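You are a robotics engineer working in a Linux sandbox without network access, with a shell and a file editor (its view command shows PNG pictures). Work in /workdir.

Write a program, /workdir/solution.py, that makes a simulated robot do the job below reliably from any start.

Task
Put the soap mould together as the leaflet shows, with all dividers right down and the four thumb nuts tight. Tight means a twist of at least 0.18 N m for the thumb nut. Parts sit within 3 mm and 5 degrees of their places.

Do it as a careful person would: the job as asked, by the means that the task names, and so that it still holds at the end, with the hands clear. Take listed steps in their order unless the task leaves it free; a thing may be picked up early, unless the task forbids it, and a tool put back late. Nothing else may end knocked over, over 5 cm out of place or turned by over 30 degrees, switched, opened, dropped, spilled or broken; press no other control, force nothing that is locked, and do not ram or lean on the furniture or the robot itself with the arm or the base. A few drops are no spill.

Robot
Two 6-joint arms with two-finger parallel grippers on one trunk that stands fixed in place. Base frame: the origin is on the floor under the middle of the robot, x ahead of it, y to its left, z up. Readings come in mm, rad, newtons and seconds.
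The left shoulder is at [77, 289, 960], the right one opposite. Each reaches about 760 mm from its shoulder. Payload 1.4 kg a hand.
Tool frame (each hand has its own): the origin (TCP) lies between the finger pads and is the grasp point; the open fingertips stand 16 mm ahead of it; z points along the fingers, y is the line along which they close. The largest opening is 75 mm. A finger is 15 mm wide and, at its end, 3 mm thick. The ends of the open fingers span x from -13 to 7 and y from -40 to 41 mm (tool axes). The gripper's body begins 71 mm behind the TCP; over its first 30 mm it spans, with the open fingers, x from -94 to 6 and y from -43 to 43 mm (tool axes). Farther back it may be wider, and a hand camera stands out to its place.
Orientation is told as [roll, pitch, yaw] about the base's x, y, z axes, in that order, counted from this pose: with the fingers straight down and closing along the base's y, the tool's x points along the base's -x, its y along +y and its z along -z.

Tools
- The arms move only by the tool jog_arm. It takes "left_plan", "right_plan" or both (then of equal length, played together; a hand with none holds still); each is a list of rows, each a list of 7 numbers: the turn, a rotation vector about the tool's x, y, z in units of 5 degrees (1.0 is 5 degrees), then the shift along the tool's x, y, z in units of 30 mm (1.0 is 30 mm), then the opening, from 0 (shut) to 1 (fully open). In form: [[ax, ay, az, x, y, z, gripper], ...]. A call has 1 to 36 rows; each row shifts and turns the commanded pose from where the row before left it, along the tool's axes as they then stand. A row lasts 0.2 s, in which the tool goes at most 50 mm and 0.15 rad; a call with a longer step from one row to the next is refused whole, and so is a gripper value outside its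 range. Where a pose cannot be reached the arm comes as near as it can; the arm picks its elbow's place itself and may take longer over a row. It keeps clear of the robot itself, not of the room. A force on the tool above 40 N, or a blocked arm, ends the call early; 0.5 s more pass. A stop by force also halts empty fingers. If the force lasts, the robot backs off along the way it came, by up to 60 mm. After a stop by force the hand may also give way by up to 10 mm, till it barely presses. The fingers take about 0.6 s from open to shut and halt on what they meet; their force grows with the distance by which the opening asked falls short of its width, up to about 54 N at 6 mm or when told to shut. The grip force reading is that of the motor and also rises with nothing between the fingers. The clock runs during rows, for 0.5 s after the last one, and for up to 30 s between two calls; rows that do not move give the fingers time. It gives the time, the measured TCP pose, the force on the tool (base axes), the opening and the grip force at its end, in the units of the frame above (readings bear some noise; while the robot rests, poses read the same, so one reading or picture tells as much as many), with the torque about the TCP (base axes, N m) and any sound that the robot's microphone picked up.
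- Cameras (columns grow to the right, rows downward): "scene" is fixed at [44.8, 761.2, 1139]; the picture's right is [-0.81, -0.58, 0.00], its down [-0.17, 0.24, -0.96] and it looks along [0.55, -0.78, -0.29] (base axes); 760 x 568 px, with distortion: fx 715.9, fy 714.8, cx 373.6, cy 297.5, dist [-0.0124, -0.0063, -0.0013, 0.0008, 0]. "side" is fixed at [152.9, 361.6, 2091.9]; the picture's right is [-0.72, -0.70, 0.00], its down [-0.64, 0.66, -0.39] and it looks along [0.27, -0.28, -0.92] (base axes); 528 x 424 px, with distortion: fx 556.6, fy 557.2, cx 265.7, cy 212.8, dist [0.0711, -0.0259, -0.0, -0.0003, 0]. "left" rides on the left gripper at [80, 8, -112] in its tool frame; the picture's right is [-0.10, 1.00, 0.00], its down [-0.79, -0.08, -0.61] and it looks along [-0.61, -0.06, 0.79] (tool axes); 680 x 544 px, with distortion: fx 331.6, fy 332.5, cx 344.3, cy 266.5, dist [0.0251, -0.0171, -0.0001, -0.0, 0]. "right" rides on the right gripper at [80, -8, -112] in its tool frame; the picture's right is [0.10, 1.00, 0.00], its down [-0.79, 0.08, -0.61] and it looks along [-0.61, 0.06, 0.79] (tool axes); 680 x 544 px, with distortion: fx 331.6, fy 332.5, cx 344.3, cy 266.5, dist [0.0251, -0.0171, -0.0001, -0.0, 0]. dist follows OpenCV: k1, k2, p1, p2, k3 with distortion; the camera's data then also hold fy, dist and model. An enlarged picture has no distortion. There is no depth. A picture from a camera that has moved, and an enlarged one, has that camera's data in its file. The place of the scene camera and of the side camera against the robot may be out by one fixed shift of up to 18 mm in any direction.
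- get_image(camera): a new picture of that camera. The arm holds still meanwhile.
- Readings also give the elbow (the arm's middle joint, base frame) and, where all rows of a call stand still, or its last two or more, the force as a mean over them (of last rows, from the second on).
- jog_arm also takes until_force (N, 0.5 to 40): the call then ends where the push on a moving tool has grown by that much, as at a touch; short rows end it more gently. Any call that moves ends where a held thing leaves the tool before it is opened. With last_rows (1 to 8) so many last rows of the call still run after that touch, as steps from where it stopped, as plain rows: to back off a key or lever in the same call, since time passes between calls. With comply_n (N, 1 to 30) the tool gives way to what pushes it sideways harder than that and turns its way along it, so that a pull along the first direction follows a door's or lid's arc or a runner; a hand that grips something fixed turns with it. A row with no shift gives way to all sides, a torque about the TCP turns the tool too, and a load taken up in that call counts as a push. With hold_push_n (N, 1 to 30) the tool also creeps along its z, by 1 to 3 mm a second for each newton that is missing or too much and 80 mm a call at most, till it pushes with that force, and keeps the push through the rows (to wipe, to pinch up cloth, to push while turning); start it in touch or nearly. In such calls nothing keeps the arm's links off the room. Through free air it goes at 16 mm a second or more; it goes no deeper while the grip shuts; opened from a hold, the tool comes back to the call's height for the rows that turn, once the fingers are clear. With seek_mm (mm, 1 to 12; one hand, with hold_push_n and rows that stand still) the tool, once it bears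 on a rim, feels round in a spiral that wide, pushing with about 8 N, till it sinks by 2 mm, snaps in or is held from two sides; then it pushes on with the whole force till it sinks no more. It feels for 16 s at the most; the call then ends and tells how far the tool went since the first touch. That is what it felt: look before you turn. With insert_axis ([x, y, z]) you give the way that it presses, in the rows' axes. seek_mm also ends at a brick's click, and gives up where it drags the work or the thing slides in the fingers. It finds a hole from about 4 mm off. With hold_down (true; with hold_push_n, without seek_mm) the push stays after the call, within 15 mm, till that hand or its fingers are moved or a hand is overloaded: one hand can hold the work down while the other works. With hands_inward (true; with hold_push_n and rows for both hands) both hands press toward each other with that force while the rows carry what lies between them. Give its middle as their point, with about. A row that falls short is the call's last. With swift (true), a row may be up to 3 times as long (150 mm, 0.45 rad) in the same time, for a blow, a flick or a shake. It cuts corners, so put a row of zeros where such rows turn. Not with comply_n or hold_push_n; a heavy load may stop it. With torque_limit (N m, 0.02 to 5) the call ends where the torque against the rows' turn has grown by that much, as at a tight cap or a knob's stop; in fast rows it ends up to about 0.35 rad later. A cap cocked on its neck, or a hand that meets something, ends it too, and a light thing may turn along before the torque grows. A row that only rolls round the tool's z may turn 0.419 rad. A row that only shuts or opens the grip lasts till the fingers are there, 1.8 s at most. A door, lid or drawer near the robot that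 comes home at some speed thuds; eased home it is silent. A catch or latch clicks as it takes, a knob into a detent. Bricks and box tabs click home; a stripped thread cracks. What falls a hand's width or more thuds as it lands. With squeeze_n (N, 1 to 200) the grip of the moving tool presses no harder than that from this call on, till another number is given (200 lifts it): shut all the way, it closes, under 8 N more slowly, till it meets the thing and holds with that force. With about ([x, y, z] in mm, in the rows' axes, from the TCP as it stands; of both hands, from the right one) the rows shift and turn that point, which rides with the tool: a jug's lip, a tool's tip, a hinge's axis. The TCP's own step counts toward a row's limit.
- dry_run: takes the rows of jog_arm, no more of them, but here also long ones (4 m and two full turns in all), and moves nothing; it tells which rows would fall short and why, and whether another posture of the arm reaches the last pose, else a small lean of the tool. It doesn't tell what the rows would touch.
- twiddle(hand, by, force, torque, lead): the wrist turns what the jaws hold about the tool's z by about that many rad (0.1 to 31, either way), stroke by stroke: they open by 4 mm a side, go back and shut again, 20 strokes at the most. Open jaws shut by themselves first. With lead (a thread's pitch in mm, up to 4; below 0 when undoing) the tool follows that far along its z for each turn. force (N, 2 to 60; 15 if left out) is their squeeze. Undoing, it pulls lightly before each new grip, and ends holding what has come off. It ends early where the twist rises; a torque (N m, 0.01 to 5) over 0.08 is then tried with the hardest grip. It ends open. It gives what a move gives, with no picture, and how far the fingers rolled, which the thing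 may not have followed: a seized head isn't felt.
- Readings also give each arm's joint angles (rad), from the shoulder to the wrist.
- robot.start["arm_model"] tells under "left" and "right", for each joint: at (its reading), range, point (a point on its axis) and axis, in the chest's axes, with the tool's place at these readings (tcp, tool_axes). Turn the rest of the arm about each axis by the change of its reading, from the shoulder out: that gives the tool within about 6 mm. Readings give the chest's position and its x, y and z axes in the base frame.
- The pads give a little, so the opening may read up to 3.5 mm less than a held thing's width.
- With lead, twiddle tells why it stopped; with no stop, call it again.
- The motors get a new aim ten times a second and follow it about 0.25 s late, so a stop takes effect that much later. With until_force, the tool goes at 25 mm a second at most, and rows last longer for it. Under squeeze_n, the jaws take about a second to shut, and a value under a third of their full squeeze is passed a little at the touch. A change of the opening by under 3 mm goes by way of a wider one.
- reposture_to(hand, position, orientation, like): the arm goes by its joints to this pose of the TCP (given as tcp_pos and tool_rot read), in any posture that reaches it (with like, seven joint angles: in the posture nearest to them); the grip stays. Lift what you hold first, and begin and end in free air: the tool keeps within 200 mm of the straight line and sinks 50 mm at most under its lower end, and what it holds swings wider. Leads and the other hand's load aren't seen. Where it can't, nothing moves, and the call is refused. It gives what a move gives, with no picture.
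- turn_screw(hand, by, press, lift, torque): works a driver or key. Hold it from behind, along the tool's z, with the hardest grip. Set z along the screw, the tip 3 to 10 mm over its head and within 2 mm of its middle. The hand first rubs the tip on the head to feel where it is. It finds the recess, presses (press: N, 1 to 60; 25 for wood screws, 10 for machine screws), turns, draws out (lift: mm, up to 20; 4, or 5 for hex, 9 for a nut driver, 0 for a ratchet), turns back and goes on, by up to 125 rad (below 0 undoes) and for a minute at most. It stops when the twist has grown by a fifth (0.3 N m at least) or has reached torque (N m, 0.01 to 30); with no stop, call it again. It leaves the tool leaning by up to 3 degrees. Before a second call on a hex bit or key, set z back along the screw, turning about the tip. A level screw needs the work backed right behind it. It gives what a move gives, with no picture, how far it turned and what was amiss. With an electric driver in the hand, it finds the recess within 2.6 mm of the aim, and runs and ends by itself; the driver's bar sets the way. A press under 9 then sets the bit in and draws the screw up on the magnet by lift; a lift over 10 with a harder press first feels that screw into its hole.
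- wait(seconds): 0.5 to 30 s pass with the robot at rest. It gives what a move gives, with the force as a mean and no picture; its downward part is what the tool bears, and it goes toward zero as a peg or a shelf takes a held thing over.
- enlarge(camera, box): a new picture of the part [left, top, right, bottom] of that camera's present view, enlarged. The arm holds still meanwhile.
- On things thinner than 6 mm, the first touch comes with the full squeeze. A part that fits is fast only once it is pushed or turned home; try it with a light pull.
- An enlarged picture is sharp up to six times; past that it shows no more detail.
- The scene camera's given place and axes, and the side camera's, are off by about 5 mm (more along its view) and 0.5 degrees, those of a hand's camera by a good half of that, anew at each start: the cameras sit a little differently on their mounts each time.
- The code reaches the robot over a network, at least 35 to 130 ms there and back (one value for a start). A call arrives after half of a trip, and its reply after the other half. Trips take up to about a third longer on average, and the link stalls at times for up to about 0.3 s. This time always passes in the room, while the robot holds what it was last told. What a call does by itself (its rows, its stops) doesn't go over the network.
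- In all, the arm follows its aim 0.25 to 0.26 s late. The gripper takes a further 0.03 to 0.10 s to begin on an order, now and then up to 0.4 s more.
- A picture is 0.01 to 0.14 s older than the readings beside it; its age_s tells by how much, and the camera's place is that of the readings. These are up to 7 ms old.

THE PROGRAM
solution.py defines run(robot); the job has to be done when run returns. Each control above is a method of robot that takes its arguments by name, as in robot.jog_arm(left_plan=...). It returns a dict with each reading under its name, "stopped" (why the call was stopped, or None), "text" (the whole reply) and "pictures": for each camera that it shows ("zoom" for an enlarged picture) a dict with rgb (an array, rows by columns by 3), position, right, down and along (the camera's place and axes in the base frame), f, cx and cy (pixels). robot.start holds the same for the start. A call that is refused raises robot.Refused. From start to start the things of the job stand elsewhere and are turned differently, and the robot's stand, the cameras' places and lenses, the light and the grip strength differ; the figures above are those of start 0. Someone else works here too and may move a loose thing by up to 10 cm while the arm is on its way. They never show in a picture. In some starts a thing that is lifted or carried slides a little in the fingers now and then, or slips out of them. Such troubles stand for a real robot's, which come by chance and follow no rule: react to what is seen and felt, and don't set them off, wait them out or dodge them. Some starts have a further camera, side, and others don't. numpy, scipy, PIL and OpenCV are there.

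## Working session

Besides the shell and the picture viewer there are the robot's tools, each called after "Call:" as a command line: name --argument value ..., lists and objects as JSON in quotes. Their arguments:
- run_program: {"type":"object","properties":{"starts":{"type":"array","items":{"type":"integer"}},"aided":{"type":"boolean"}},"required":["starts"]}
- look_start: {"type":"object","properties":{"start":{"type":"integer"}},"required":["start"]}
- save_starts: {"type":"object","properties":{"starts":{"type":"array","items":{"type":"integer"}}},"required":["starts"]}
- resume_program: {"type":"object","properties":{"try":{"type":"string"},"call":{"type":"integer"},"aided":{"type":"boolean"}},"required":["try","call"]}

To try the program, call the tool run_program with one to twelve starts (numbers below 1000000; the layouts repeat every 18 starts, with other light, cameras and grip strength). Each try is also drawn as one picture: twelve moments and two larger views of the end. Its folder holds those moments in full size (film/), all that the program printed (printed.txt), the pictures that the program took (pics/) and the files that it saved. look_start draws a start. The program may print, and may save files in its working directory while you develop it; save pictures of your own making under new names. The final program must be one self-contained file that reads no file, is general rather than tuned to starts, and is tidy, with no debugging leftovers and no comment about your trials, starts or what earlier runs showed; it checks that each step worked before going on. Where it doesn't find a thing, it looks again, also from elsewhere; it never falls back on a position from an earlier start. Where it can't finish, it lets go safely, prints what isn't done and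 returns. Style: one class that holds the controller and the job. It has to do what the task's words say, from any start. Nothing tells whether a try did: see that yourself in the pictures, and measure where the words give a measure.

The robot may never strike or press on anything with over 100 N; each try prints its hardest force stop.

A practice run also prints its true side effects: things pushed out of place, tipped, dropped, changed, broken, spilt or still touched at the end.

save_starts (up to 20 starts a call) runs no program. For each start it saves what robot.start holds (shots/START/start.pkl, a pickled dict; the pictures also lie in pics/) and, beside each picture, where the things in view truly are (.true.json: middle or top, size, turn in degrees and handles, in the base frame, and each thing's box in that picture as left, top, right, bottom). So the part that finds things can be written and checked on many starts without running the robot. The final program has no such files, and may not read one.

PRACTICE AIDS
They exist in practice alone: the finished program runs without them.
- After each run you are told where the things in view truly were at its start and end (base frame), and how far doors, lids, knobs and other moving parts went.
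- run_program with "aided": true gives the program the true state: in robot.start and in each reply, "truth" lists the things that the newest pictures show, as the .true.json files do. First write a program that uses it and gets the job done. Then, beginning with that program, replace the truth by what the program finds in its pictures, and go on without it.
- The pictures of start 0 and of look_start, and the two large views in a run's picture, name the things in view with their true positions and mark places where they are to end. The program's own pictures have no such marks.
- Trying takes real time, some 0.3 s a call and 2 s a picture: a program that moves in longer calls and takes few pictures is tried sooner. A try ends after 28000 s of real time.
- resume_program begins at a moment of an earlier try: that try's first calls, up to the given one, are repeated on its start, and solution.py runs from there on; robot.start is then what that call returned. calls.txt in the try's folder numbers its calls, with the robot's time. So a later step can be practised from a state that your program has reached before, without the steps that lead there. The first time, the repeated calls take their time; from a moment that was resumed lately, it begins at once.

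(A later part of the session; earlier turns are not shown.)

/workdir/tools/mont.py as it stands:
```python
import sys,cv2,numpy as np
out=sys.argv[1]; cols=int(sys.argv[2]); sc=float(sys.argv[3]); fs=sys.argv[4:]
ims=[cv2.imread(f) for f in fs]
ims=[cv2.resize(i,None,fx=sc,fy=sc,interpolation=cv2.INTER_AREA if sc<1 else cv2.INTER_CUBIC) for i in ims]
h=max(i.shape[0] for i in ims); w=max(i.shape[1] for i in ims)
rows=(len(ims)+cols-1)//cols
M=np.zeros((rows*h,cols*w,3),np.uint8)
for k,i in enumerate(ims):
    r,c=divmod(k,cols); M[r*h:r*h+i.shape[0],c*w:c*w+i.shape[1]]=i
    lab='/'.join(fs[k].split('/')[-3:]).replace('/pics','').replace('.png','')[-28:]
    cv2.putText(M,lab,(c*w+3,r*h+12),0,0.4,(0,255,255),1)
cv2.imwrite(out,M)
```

Call:
run_program --starts '[0,6,14]' --aided true

```text
start 0: the program ran to its end; ended at 111 s after 114 calls; force stops 0; side effects: none; picture: runs/004_start0/film.png
truly, at the start (base frame, mm): mould base middle [584.0, 27.0, 779.0], turned -89.0 degrees; mould end middle [721.0, -286.0, 765.0], turned -136.0 degrees; mould side middle [650.0, 323.0, 766.0], turned -89.0 degrees; short divider middle [451.0, 265.0, 774.0], turned -89.0 degrees; mould end middle [585.0, -238.0, 766.0], turned -78.0 degrees; mould side middle [590.0, 322.0, 766.0], turned -89.0 degrees; short divider middle [457.0, -215.0, 774.0], turned -89.0 degrees; long divider middle [530.0, 321.0, 774.0], turned -89.0 degrees; thumb nut middle [527.0, -179.0, 755.0], turned -89.0 degrees; thumb nut middle [501.0, -227.0, 755.0], turned -116.0 degrees; thumb nut middle [527.0, -391.0, 755.0], turned 137.0 degrees; thumb nut middle [576.0, -446.0, 748.0], turned -110.0 degrees; mould kit board middle [554.0, 26.0, 752.0], turned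 -89.0 degrees
truly, at the end (base frame, mm): mould base middle [584.0, 27.0, 779.0], turned -89.0 degrees; mould end middle [721.0, -286.0, 765.0], turned -136.0 degrees; mould side middle [650.0, 323.0, 766.0], turned -89.0 degrees; short divider middle [451.0, 265.0, 774.0], turned -89.0 degrees; mould end middle [585.0, -238.0, 766.0], turned -78.0 degrees; mould side middle [590.0, 322.0, 766.0], turned -89.0 degrees; short divider middle [457.0, -215.0, 774.0], turned -89.0 degrees; long divider middle [530.0, 321.0, 774.0], turned -89.0 degrees; thumb nut middle [527.0, -179.0, 755.0], turned -89.0 degrees; thumb nut middle [501.0, -227.0, 755.0], turned -116.0 degrees; thumb nut middle [527.0, -391.0, 755.0], turned 137.0 degrees; thumb nut middle [576.0, -446.0, 748.0], turned -110.0 degrees
t0 1798029976.603166
t1 1798030203.5598624 226.95669651031494

start 6: the program ran to its end; ended at 110 s after 114 calls; force stops 0; side effects: none; picture: runs/004_start6/film.png
truly, at the start (base frame, mm): mould base middle [485.0, 70.0, 779.0], turned -91.0 degrees; mould end middle [631.0, -260.0, 764.0], turned -132.0 degrees; mould side middle [618.0, 424.0, 765.0], turned -63.0 degrees; short divider middle [357.0, 311.0, 774.0], turned -91.0 degrees; mould end middle [491.0, -225.0, 766.0], turned -91.0 degrees; mould side middle [498.0, 365.0, 766.0], turned -91.0 degrees; short divider middle [352.0, -169.0, 774.0], turned -91.0 degrees; long divider middle [438.0, 365.0, 774.0], turned -91.0 degrees; thumb nut middle [422.0, -135.0, 755.0], turned -91.0 degrees; thumb nut middle [395.0, -249.0, 755.0], turned 93.0 degrees; thumb nut middle [443.0, -269.0, 755.0], turned 100.0 degrees; thumb nut middle [529.0, -435.0, 748.0], turned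 175.0 degrees; mould kit board middle [455.0, 70.0, 752.0], turned -91.0 degrees; soap mould leaflet middle [712.0, 70.0, 873.0], turned -90.0 degrees
truly, at the end (base frame, mm): mould base middle [485.0, 70.0, 779.0], turned -91.0 degrees; mould end middle [631.0, -260.0, 764.0], turned -132.0 degrees; mould side middle [618.0, 424.0, 765.0], turned -63.0 degrees; short divider middle [357.0, 311.0, 774.0], turned -91.0 degrees; mould end middle [491.0, -225.0, 766.0], turned -91.0 degrees; mould side middle [498.0, 365.0, 766.0], turned -91.0 degrees; short divider middle [352.0, -169.0, 774.0], turned -91.0 degrees; long divider middle [438.0, 365.0, 774.0], turned -91.0 degrees; thumb nut middle [422.0, -135.0, 755.0], turned -91.0 degrees; thumb nut middle [395.0, -249.0, 755.0], turned 93.0 degrees; thumb nut middle [443.0, -269.0, 755.0], turned 100.0 degrees; thumb nut middle [529.0, -435.0, 748.0], turned 175.0 degrees
t0 1798029974.9237692
t1 1798030203.4627614 228.53899240493774

start 14: the program ran to its end; ended at 121 s after 114 calls; force stops 0; side effects: none; picture: runs/004_start14/film.png
truly, at the start (base frame, mm): mould base middle [487.0, 91.0, 779.0], turned -90.0 degrees; mould end middle [639.0, -238.0, 764.0], turned 129.0 degrees; mould side middle [556.0, 386.0, 766.0], turned -90.0 degrees; short divider middle [356.0, 330.0, 774.0], turned -90.0 degrees; mould end middle [498.0, -204.0, 766.0], turned -90.0 degrees; mould side middle [496.0, 386.0, 766.0], turned -90.0 degrees; short divider middle [358.0, -150.0, 774.0], turned -90.0 degrees; long divider middle [436.0, 386.0, 774.0], turned -90.0 degrees; thumb nut middle [427.0, -89.0, 755.0], turned -9.0 degrees; thumb nut middle [389.0, -190.0, 755.0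], turned 8.0 degrees; thumb nut middle [444.0, -229.0, 755.0], turned 35.0 degrees; thumb nut middle [453.0, -347.0, 751.0], turned -21.0 degrees; mould kit board middle [457.0, 91.0, 752.0], turned -90.0 degrees
truly, at the end (base frame, mm): mould base middle [487.0, 91.0, 779.0], turned -90.0 degrees; mould end middle [639.0, -238.0, 764.0], turned 129.0 degrees; mould side middle [556.0, 386.0, 766.0], turned -90.0 degrees; short divider middle [356.0, 330.0, 774.0], turned -90.0 degrees; mould end middle [498.0, -204.0, 766.0], turned -90.0 degrees; mould side middle [496.0, 386.0, 766.0], turned -90.0 degrees; short divider middle [358.0, -150.0, 774.0], turned -90.0 degrees; long divider middle [436.0, 386.0, 774.0], turned -90.0 degrees; thumb nut middle [427.0, -89.0, 755.0], turned -9.0 degrees; thumb nut middle [389.0, -190.0, 755.0], turned 8.0 degrees; thumb nut middle [444.0, -229.0, 755.0], turned 35.0 degrees; thumb nut middle [453.0, -347.0, 751.0], turned -21.0 degrees
t0 1798029977.8751843
t1 1798030225.3667834 247.49159979820251
```

```bash
cd /workdir; ls runs; tail -n 5 runs/*/printed.txt | cut -c1-200 | tail -22
```

```text
002_start0
003_start0
004_start0
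004_start14
004_start6
==> runs/002_start0/printed.txt <==
{'position': array([  44.8,  761.2, 1139. ]), 'right': array([-0.815 , -0.5795,  0.    ]), 'down': array([-0.1687,  0.2372, -0.9567]), 'along': array([ 0.5544, -0.7797, -0.2911]), 'f': 1557.2, 'cx': 7
2.18 times; it has an f, cx and cy of its own

==> runs/003_start0/printed.txt <==
right cmd [ 420. -100.  900.] err [ -3.   -1.7 -10.8] [-0.21  2.29  0.7 ] F [12.0, 5.0, 0.4] None [] 0.71
right cmd [ 420. -100.  900.] err [ -2.8  -1.2 -10.6] [-0.17  2.17  0.78] F [11.4, 5.5, 0.9] None [] 0.75
right cmd [ 420. -100.  900.] err [ -3.4  -1.1 -10.9] [-0.13  2.06  0.98] F [9.7, 4.4, 0.5] None [] 0.7
{'stopped': None, 'text': 'right hand would fall short: row 1, 2, 3, 4 (row 1: joint 4 at its end (1 is at the shoulder); short by 33.0 mm and 0.0 rad; no clear posture reaches the last pose from here
{'stopped': None, 'text': 'right hand would fall short: row 6 (row 6: joint 6 at its end (1 is at the shoulder); short by 1.0 mm and 0.297 rad; no clear posture reaches the last pose from here)', 'rig

==> runs/004_start0/printed.txt <==
t0 1798029976.603166
t1 1798030203.5598624 226.95669651031494

==> runs/004_start14/printed.txt <==
t0 1798029977.8751843
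t1 1798030225.3667834 247.49159979820251

==> runs/004_start6/printed.txt <==
t0 1798029974.9237692
t1 1798030203.4627614 228.53899240493774
```

```bash
cd /workdir
ls runs/004_start0/pics/*.png | xargs -n1 basename | tr '\n' ' '; python3 tools/mont.py v/a.png 4 0.7 $(ls runs/004_start0/pics/*right.png | sed -n 2,13p); cat > /tmp/a.py <<'E'
import sys; sys.path.insert(0,'tools')
from base import *
np.set_printoptions(linewidth=200,suppress=True)
LL=[pickle.load(open(f'runs/004_start{s}/log.pkl','rb')) for s in (0,6,14)]
for es in zip(*LL):
    if es[0]['kind']!='jog' or es[0]['hand']!='right':continue
    print(*[((np.array(e['r']['right_joint angles'])[J]-e['qc'])*1e3).round(0).astype(int) for e in es],sep='\t')
E
python3 /tmp/a.py
```

```text
000_left.png 000_right.png 000_scene.png 000_side.png 003_scene.png 005_right.png 008_right.png 010_right.png 012_right.png 015_right.png 017_right.png 019_right.png 022_right.png 024_right.png 026_right.png 029_right.png 031_right.png 033_right.png 036_right.png 100_left.png 103_left.png 105_left.png 107_left.png 110_left.png 112_left.png 114_left.png 117_left.png 119_left.png 121_left.png 124_left.png 126_left.png 128_left.png 131_left.png [ 29  -3   3  -8 -44  43]	[ 150    2  -49   18 -248   82]	[ 113  -10  -37    9 -224   85]
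[-1 -9 -3 32 15 15]	[  0 -18  21   8  18  21]	[ -1 -19  23  10  16  12]
[ -7 -22  12  23  24 -15]	[ -8  21 -11  16 -16 -15]	[  4 -17  11  21 -16 -13]
[ -3  15 -12  19 -22 -10]	[ -5 -23  17 -19 -17 -19]	[  5 -31  31 -21  11 -16]
[ -3  17 -14  21  15 -18]	[ -8 -25  31 -20 -22 -22]	[  4  26 -11  11  11 -16]
[-12 -23  12 -24 -15 -22]	[  6  -5  25 -19  16 -10]	[ -1 -14  14 -21 -12 -19]
[  1 -28  26 -19  16 -12]	[ -7  23 -19  17 -19  -9]	[ -3 -25  26 -19 -16 -17]
[  9  32 -25  30 -15  -4]	[-12  31 -15  14  13 -17]	[  2 -24  23 -12  20 -21]
[  7  23 -11  16  15 -15]	[  5 -22  18 -12 -15 -13]	[ -2  21  -8  14 -11 -15]
[  9 -29  31 -17 -10  -8]	[ -6  22 -12  20  18 -11]	[  3 -20  14  -8 -10 -17]
[  1  23 -17  26  -9  -7]	[ 11  23 -15  17 -16  -9]	[ -5  22 -14  22  12 -13]
[ -4 -29  42 -30  17 -11]	[ -9 -25  32 -17  17 -17]	[  4  23 -18  24 -11 -16]
[ -3 -18  14 -12  11 -16]	[  2 -30  26 -12 -14 -18]	[ -7 -20  14  -9  15 -17]
[-10  29 -13  14 -19 -18]	[ -8  17 -14  23 -21 -16]	[ -7 -29  12  28 -15 -16]
[  1 -15  20 -18 -16 -12]	[ -4 -20  13 -11 -20 -12]	[ -3  19   1 -19 -16 -18]
[  4 -15  17  24  24  61]	[  5 -13  -1  43  26  64]	[  0 -19   8  29  21  61]
[  0 -18  20  11  13  12]	[  2 -16   1  28  12  17]	[ -4 -20  11  21   8  15]
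[  1 -19  21   6  11  10]	[  1 -19   4  23  10  13]	[ -5 -23  12  13   6  13]
[ -1 -22  19   3   9   8]	[ -1 -22   7  15   8  11]	[ -5 -21  15  10   6  11]
[ -2 -24  22   0   7   6]	[  1 -15   4  12   7  11]	[ -6 -22  18   7   4   9]
[ -4 -18  13  -3   5   4]	[ -1 -18   7   9   5   9]	[ -8 -23  21   4   2   7]
[ -4 -21  16  -6   3   2]	[ -2 -21  10   6   3   7]	[ -7 -26  23   1   0   5]
[ -6 -22  19  -9   1   0]	[ -4 -24  13   3   1   5]	[ -7 -19  12  -4  -2   5]
[ -7 -18   9 -12   1  -2]	[ -5 -25  16   0  -1   3]	[ -7 -20  13  -7  -4   3]
[ -7 -21  12 -15  -1  -4]	[ -5 -28  19  -3  -3   1]	[ -9 -21  16 -10  -4   1]
[ -6 -21  15 -16  -3  -5]	[ -6 -21  14  -4  -3  -1]	[ -8 -24  17 -13  -6  -1]
[ -8 -24  17 -19  -5  -7]	[ -8 -24  17  -7  -5  -3]	[-10 -27  20 -16  -8  -3]
[ -8 -22  16 -15  -7  -9]	[ -9 -22  14  -8  -7  -5]	[ -4 -25  23 -17  -9  -5]
[-10 -25  19 -18  -9 -11]	[-11 -25  17 -11  -9  -7]	[ -6 -28  26 -20 -11  -7]
[ -9 -21  15 -14  -9  -9]	[ -7 -28  20 -14 -11  -9]	[ -7 -31  29 -23 -13  -7]
[ -9 -22  16 -14 -11  -9]	[ -9 -29  23 -17 -13 -11]	[ -9 -18  11  -9 -13  -9]
[ -8 -18   7 -10 -13 -10]	[ -7 -23  19 -12 -13 -10]	[ -7 -21  14 -10 -13 -11]
[ -9 -19   7  -8 -13  -8]	[ -9 -24  22 -13 -15 -12]	[ -9 -24  15 -13 -15 -13]
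[-10 -22  10 -11 -15 -10]	[-10 -22  20 -14 -17 -12]	[ -6 -20  13 -11 -15 -15]
[-10 -18   9 -12 -16 -12]	[ -8 -25  21 -14 -17 -12]	[ -8 -22  15 -14 -16 -17]
[ -9 -19  11 -11 -18 -11]	[ -9 -25  24 -15 -19 -12]	[ -4 -23  14 -10 -14 -12]
[ -9 -22  14 -14 -20 -11]	[ -6 -24  21 -14 -14 -11]	[ -6 -22  14  -9 -14 -11]
[-10 -22  15 -14 -20 -13]	[ -7 -27  22 -14 -16 -13]	[ -5 -18  10  -9 -15 -13]
[-11 -21  13 -13 -22 -13]	[ -9 -30  25 -17 -18 -15]	[ -7 -21  13 -10 -15 -15]
[ -6 -19   9  -9 -15 -14]	[-10 -21  10  -4 -20 -15]	[ -6 -24  16 -13 -17 -17]
[ -7 -20  12 -11 -15 -14]	[-10 -24  13  -7 -21 -14]	[ -7 -24  17 -12 -14 -12]
[ -8 -23  15 -14 -17 -14]	[ -8 -25  16 -10 -17 -14]	[ -6 -27  20 -14 -16 -12]
[ -7 -20  10 -11 -15 -12]	[ -5 -22  13  -5 -14 -10]	[ -5 -24  15 -11 -14 -10]
[ -3 -17   7  -8 -13 -10]	[ -3 -19  10  -2 -12  -8]	[ -3 -19   7  -4 -12  -8]
[ -4 -14   4  -5 -11  -8]	[ -2 -16   7   1 -10  -6]	[ -2 -16   2   1 -10  -6]
[ -2 -11   1  -2  -9  -6]	[  0 -13   3   4  -8  -4]	[ -2 -13  -1   4  -8  -4]
[-1 -8 -4  1 -7 -4]	[ -1 -10   0   7  -6  -2]	[ -1 -10  -4   7  -6  -2]
[ 1 -5 -7  4 -5 -2]	[ 0 -7 -3 10 -5  0]	[ 1 -7 -7 10 -4 -2]
[  2  -2 -10   7  -3   0]	[-1 -4 -6 13 -3  0]	[ -1  -4 -12  13  -2   0]
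[  1   1 -13  10  -3   0]	[ 1 -1 -9 16 -1  2]	[  1  -1 -13  16   0   2]
[  2   4 -16  13  -1   2]	[  2   2 -12  19   1   4]	[  2   2 -16  19   2   4]
[  4   7 -19  16   1   4]	[  4   5 -15  22   3   6]	[  4   5 -19  22   4   6]
[  5  10 -17  16   3   6]	[  5   8 -18  25   5   8]	[  3   8 -15  14   6   8]
[  5  13 -20  17   5   8]	[  5   9 -20  17   7  10]	[  5  11 -16  14   7   8]
[  6  16 -21  20   7  10]	[  6  12 -16  15   9  12]	[  6  14 -19  17   9  10]
[  8  19 -24  23   9  12]	[  8  15 -19  18  11  14]	[  6  17 -22  16  11  12]
[  9  20 -13  14  11  12]	[  7  18 -16  16   9  14]	[  7  20 -23  19  13  14]
[ 11  23 -16  15  13  14]	[  9  21 -19  17  11  14]	[  8  23 -26  22  15  16]
[  7  26 -19  15  10  11]	[  9  24 -22  20  11  16]	[  5  26 -14  16  10  16]
[  7  29 -20  16  10  12]	[ 11  27 -25  23  13  17]	[  5  27 -17  16  10  18]
[  8  32 -23  21  12  14]	[  8  28 -23  19  12  15]	[  6  30 -20  19  12  19]
[  7  35 -18  20  10  14]	[ 10  31 -26  22  14  17]	[  5  33 -12  15   7  14]
[  8  36 -15  18  12  16]	[ 11  34 -29  25  14  18]	[  6  36 -15  18   7  14]
[ 10  39 -18  21  14  18]	[  8  32 -11  16  11  16]	[  6  39 -18  21   9  16]
[  5  37 -16  17  11  16]	[  7  35 -13  13  13  16]	[  7  40 -21  24  11  18]
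[  7  40 -17  18  11  18]	[  9  36 -16  16  13  17]	[  9  31 -12  13  13  20]
[  5  43 -20  21  12  19]	[ 10  39 -19  19  15  19]	[  8  32 -12  16  13  22]
[  7  37 -13  12  14  12]	[  9  30 -13  16  12  19]	[  5  34 -13  14  10  15]
[ 29   4 -28  -8 -51  38]	[ 153  -14  -49  -74 -302   52]	[ 118  -19  -54  -81 -288   50]
```

View /workdir/v/a.png

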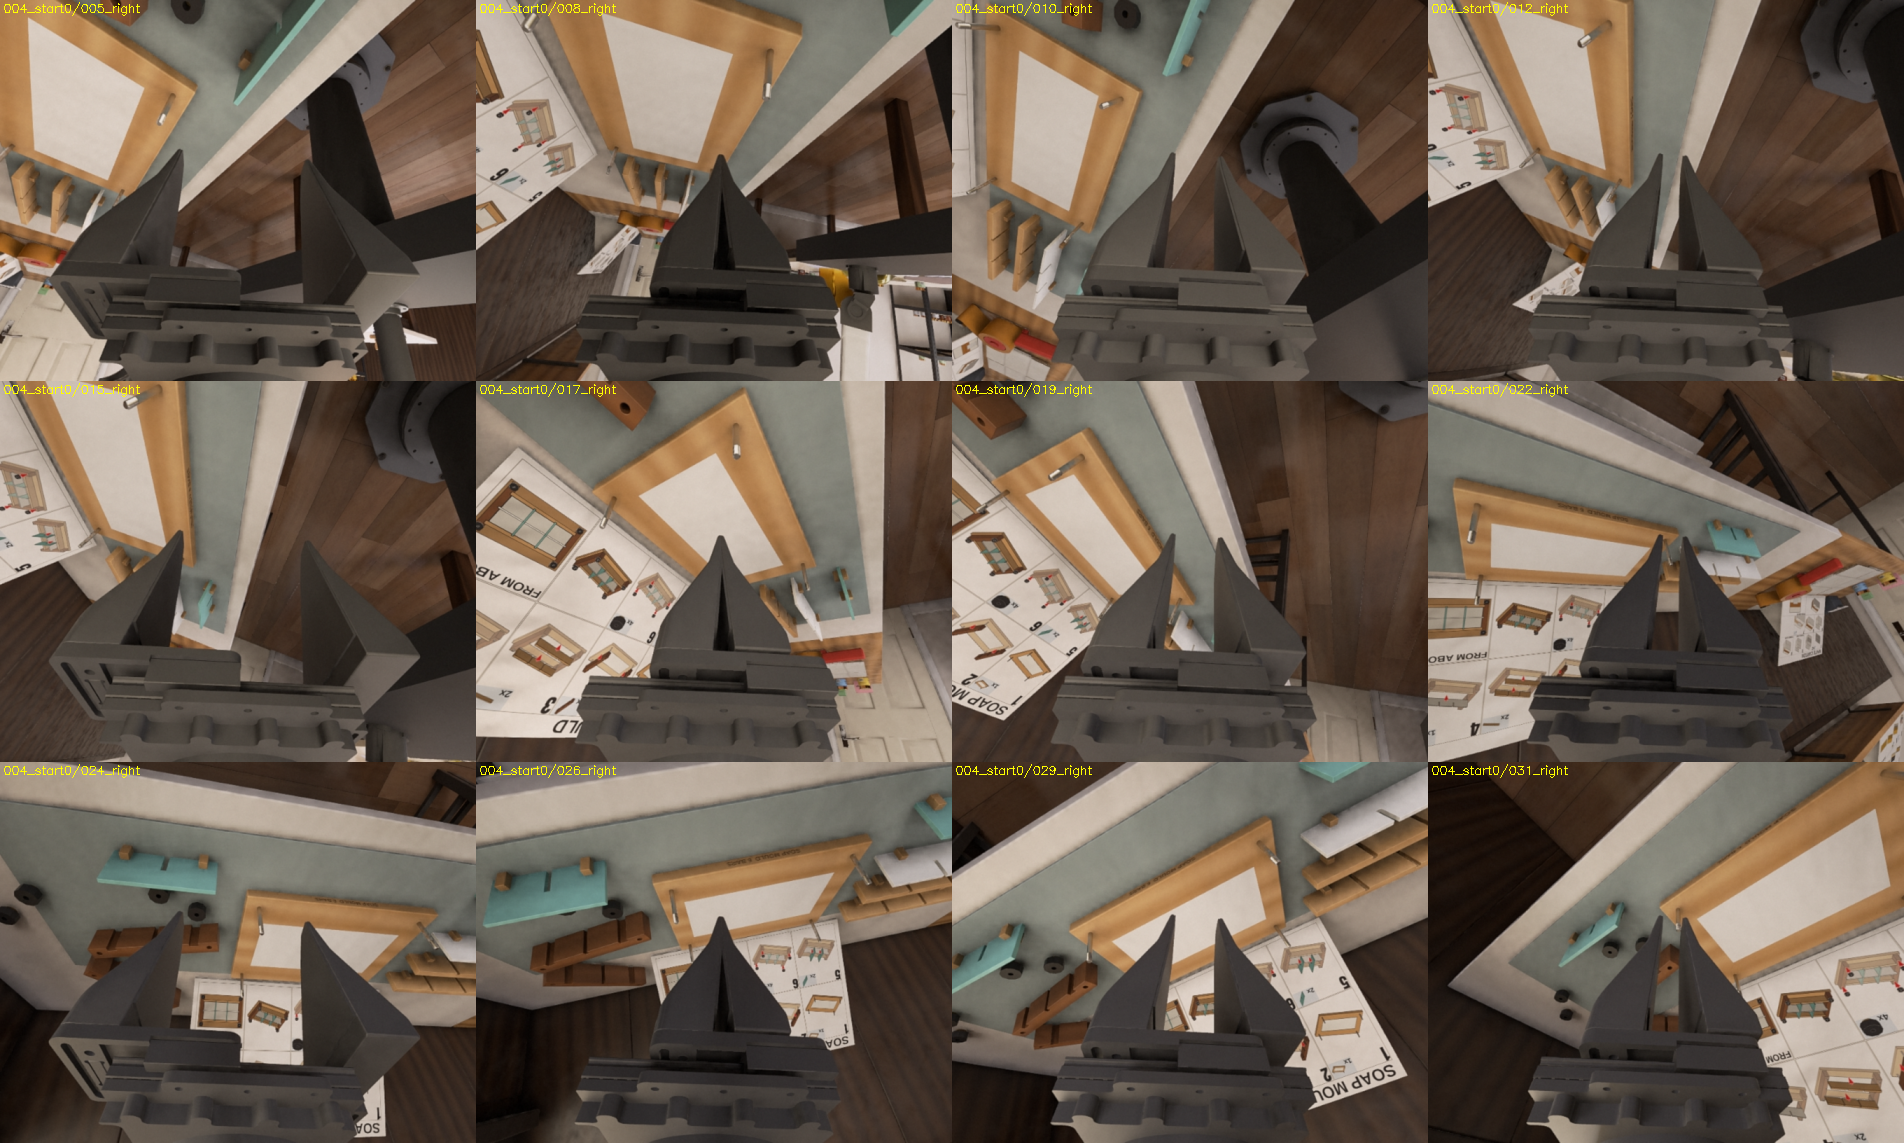

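```bash
cd /workdir; cat > /tmp/a.py <<'E'
import sys; sys.path.insert(0,'tools')
from base import *
np.set_printoptions(linewidth=200,suppress=True)
for s in (0,6,14):
  L=pickle.load(open(f'runs/004_start{s}/log.pkl','rb'))
  for e in L[:2]:
    h=e['hand'];r=e['r']; print(s,h,r[h+'_tcp_pos'],r[h+'_tool_rot'],r[h+'_force'],r['stopped'],[l for l in r['text'].split('\n') if not l.startswith(('left_','right_','chest','time'))])
E
python3 /tmp/a.py; python3 tools/mont.py v/a.png 3 0.8 runs/004_start0/pics/003_scene.png runs/004_start6/pics/003_scene.png runs/004_start14/pics/003_scene.png
```

```text
0 left [257.2, 483.4, 1000.1] [0.007, -0.009, 0.036] [3.9, 3.4, 3.0] None ["left joints allow a turn about the tool's z of: [1.396, -2.967]"]
0 right [260.1, -467.4, 998.7] [0.032, -0.031, -0.014] [6.7, 4.3, 2.4] None ["right joints allow a turn about the tool's z of: [2.967, -1.396]"]
6 left [254.9, 480.5, 998.2] [0.014, 0.002, 0.037] [4.2, 3.3, 1.5] None ["left joints allow a turn about the tool's z of: [1.396, -2.793]"]
6 right [300.0, -412.7, 1010.1] [0.194, -0.159, 0.058] [19.7, 26.2, 8.3] None ["right joints allow a turn about the tool's z of: [2.967, -1.396]", 'the right forearm leant on something, up to 21 N']
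14 left [247.4, 477.5, 1005.6] [0.005, 0.009, 0.012] [1.8, 0.0, 3.0] None ["left joints allow a turn about the tool's z of: [1.396, -2.967]"]
14 right [292.6, -424.6, 1009.5] [0.169, -0.152, 0.019] [13.5, 18.3, 7.7] None ["right joints allow a turn about the tool's z of: [2.967, -1.396]", 'the right forearm leant on something, up to 9 N'][ WARN:0@0.020] global loadsave.cpp:275 findDecoder imread_('runs/004_start6/pics/003_scene.png'): can't open/read file: check file path/integrity
Traceback (most recent call last):
  File "/workdir/tools/mont.py", line 4, in <module>
    ims=[cv2.resize(i,None,fx=sc,fy=sc,interpolation=cv2.INTER_AREA if sc<1 else cv2.INTER_CUBIC) for i in ims]
         ~~~~~~~~~~^^^^^^^^^^^^^^^^^^^^^^^^^^^^^^^^^^^^^^^^^^^^^^^^^^^^^^^^^^^^^^^^^^^^^^^^^^^^^^
cv2.error: OpenCV(4.12.0) /io/opencv/modules/imgproc/src/resize.cpp:4208: error: (-215:Assertion failed) !ssize.empty() in function 'resize'
```

View /workdir/v/a.png

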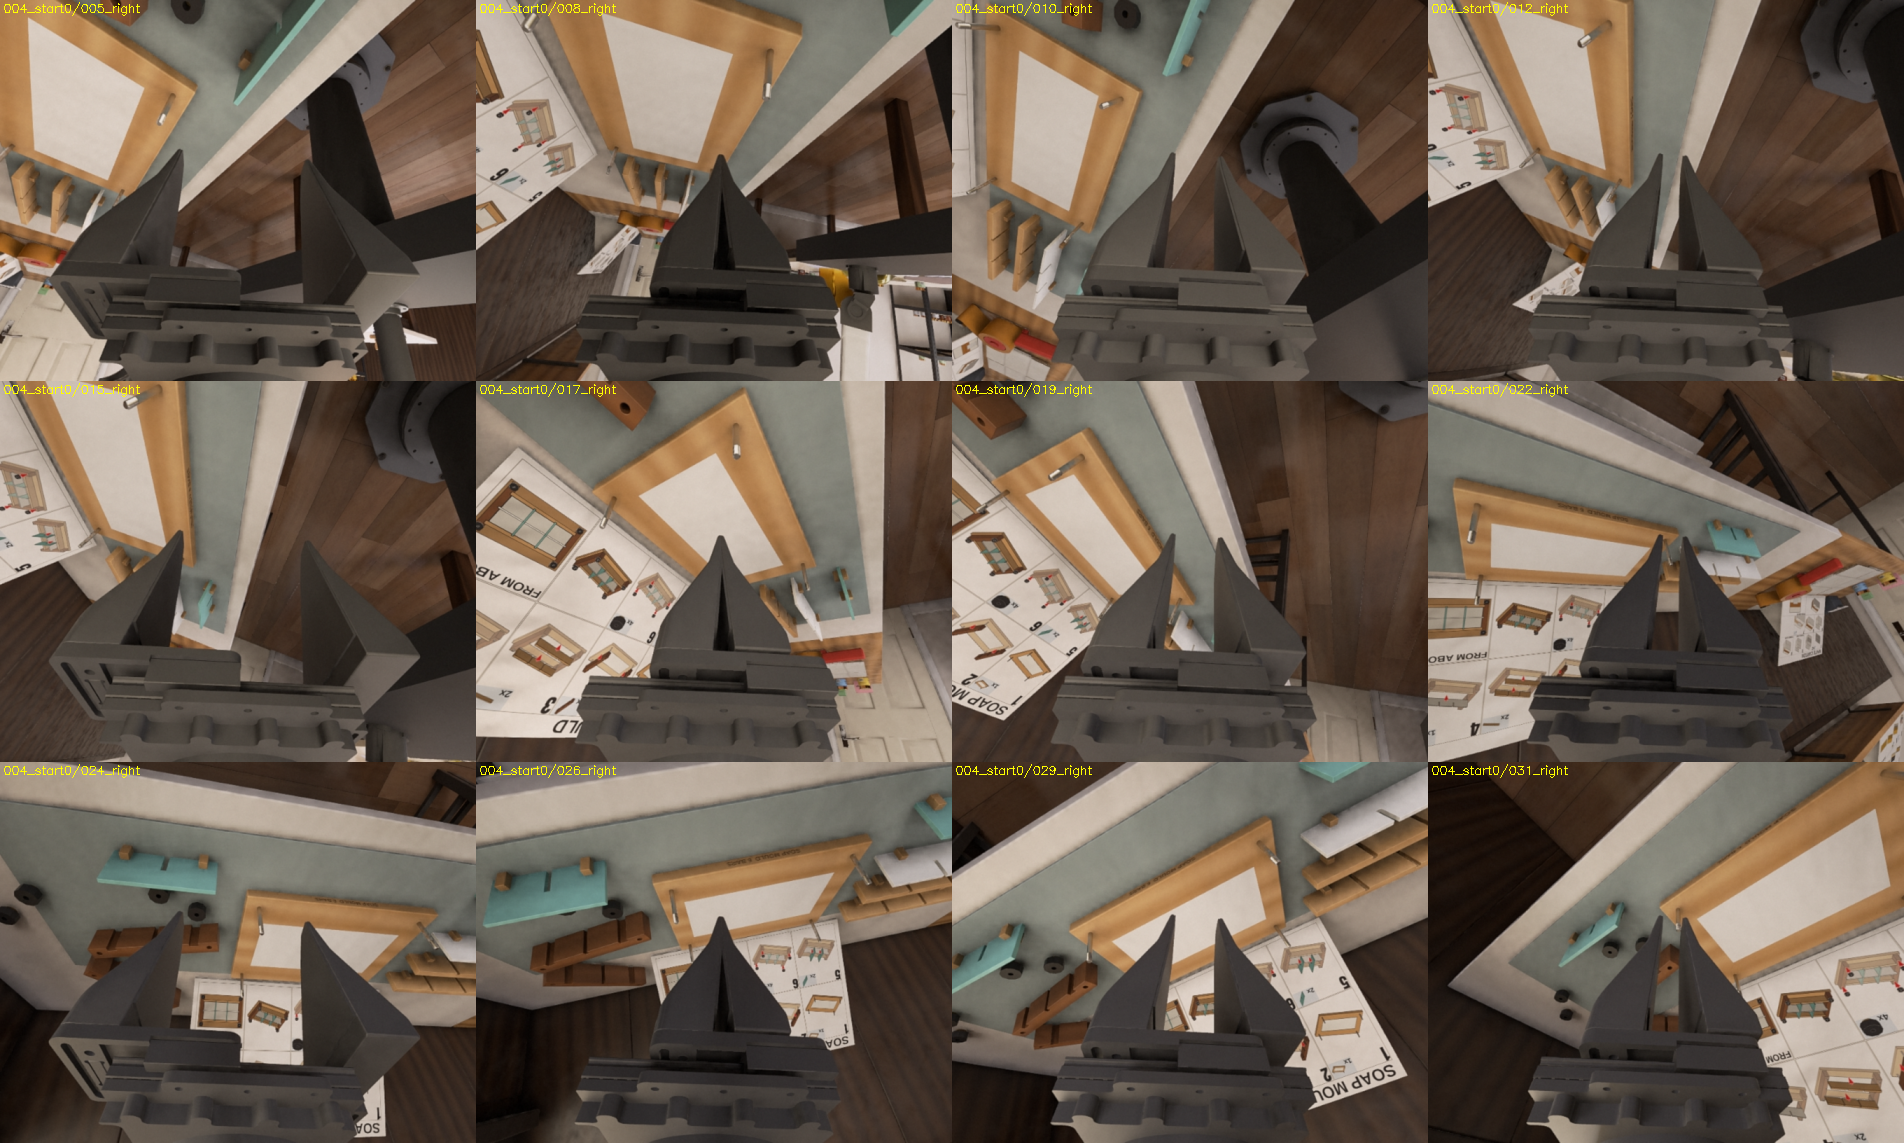

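```bash
cd /workdir
cat > /tmp/a.py <<'E'
import cv2,numpy as np
P='runs/002_start0/pics/'
a=cv2.imread(P+'008_zoom.png')[130:470,100:480]; b=cv2.imread(P+'010_zoom.png')[40:210,60:250]
cv2.imwrite('v/a.png',np.hstack([cv2.resize(a,None,fx=2,fy=2,interpolation=cv2.INTER_CUBIC),cv2.resize(b,None,fx=4,fy=4,interpolation=cv2.INTER_CUBIC)]))
E
python3 /tmp/a.py
```

```text
(no output)
```

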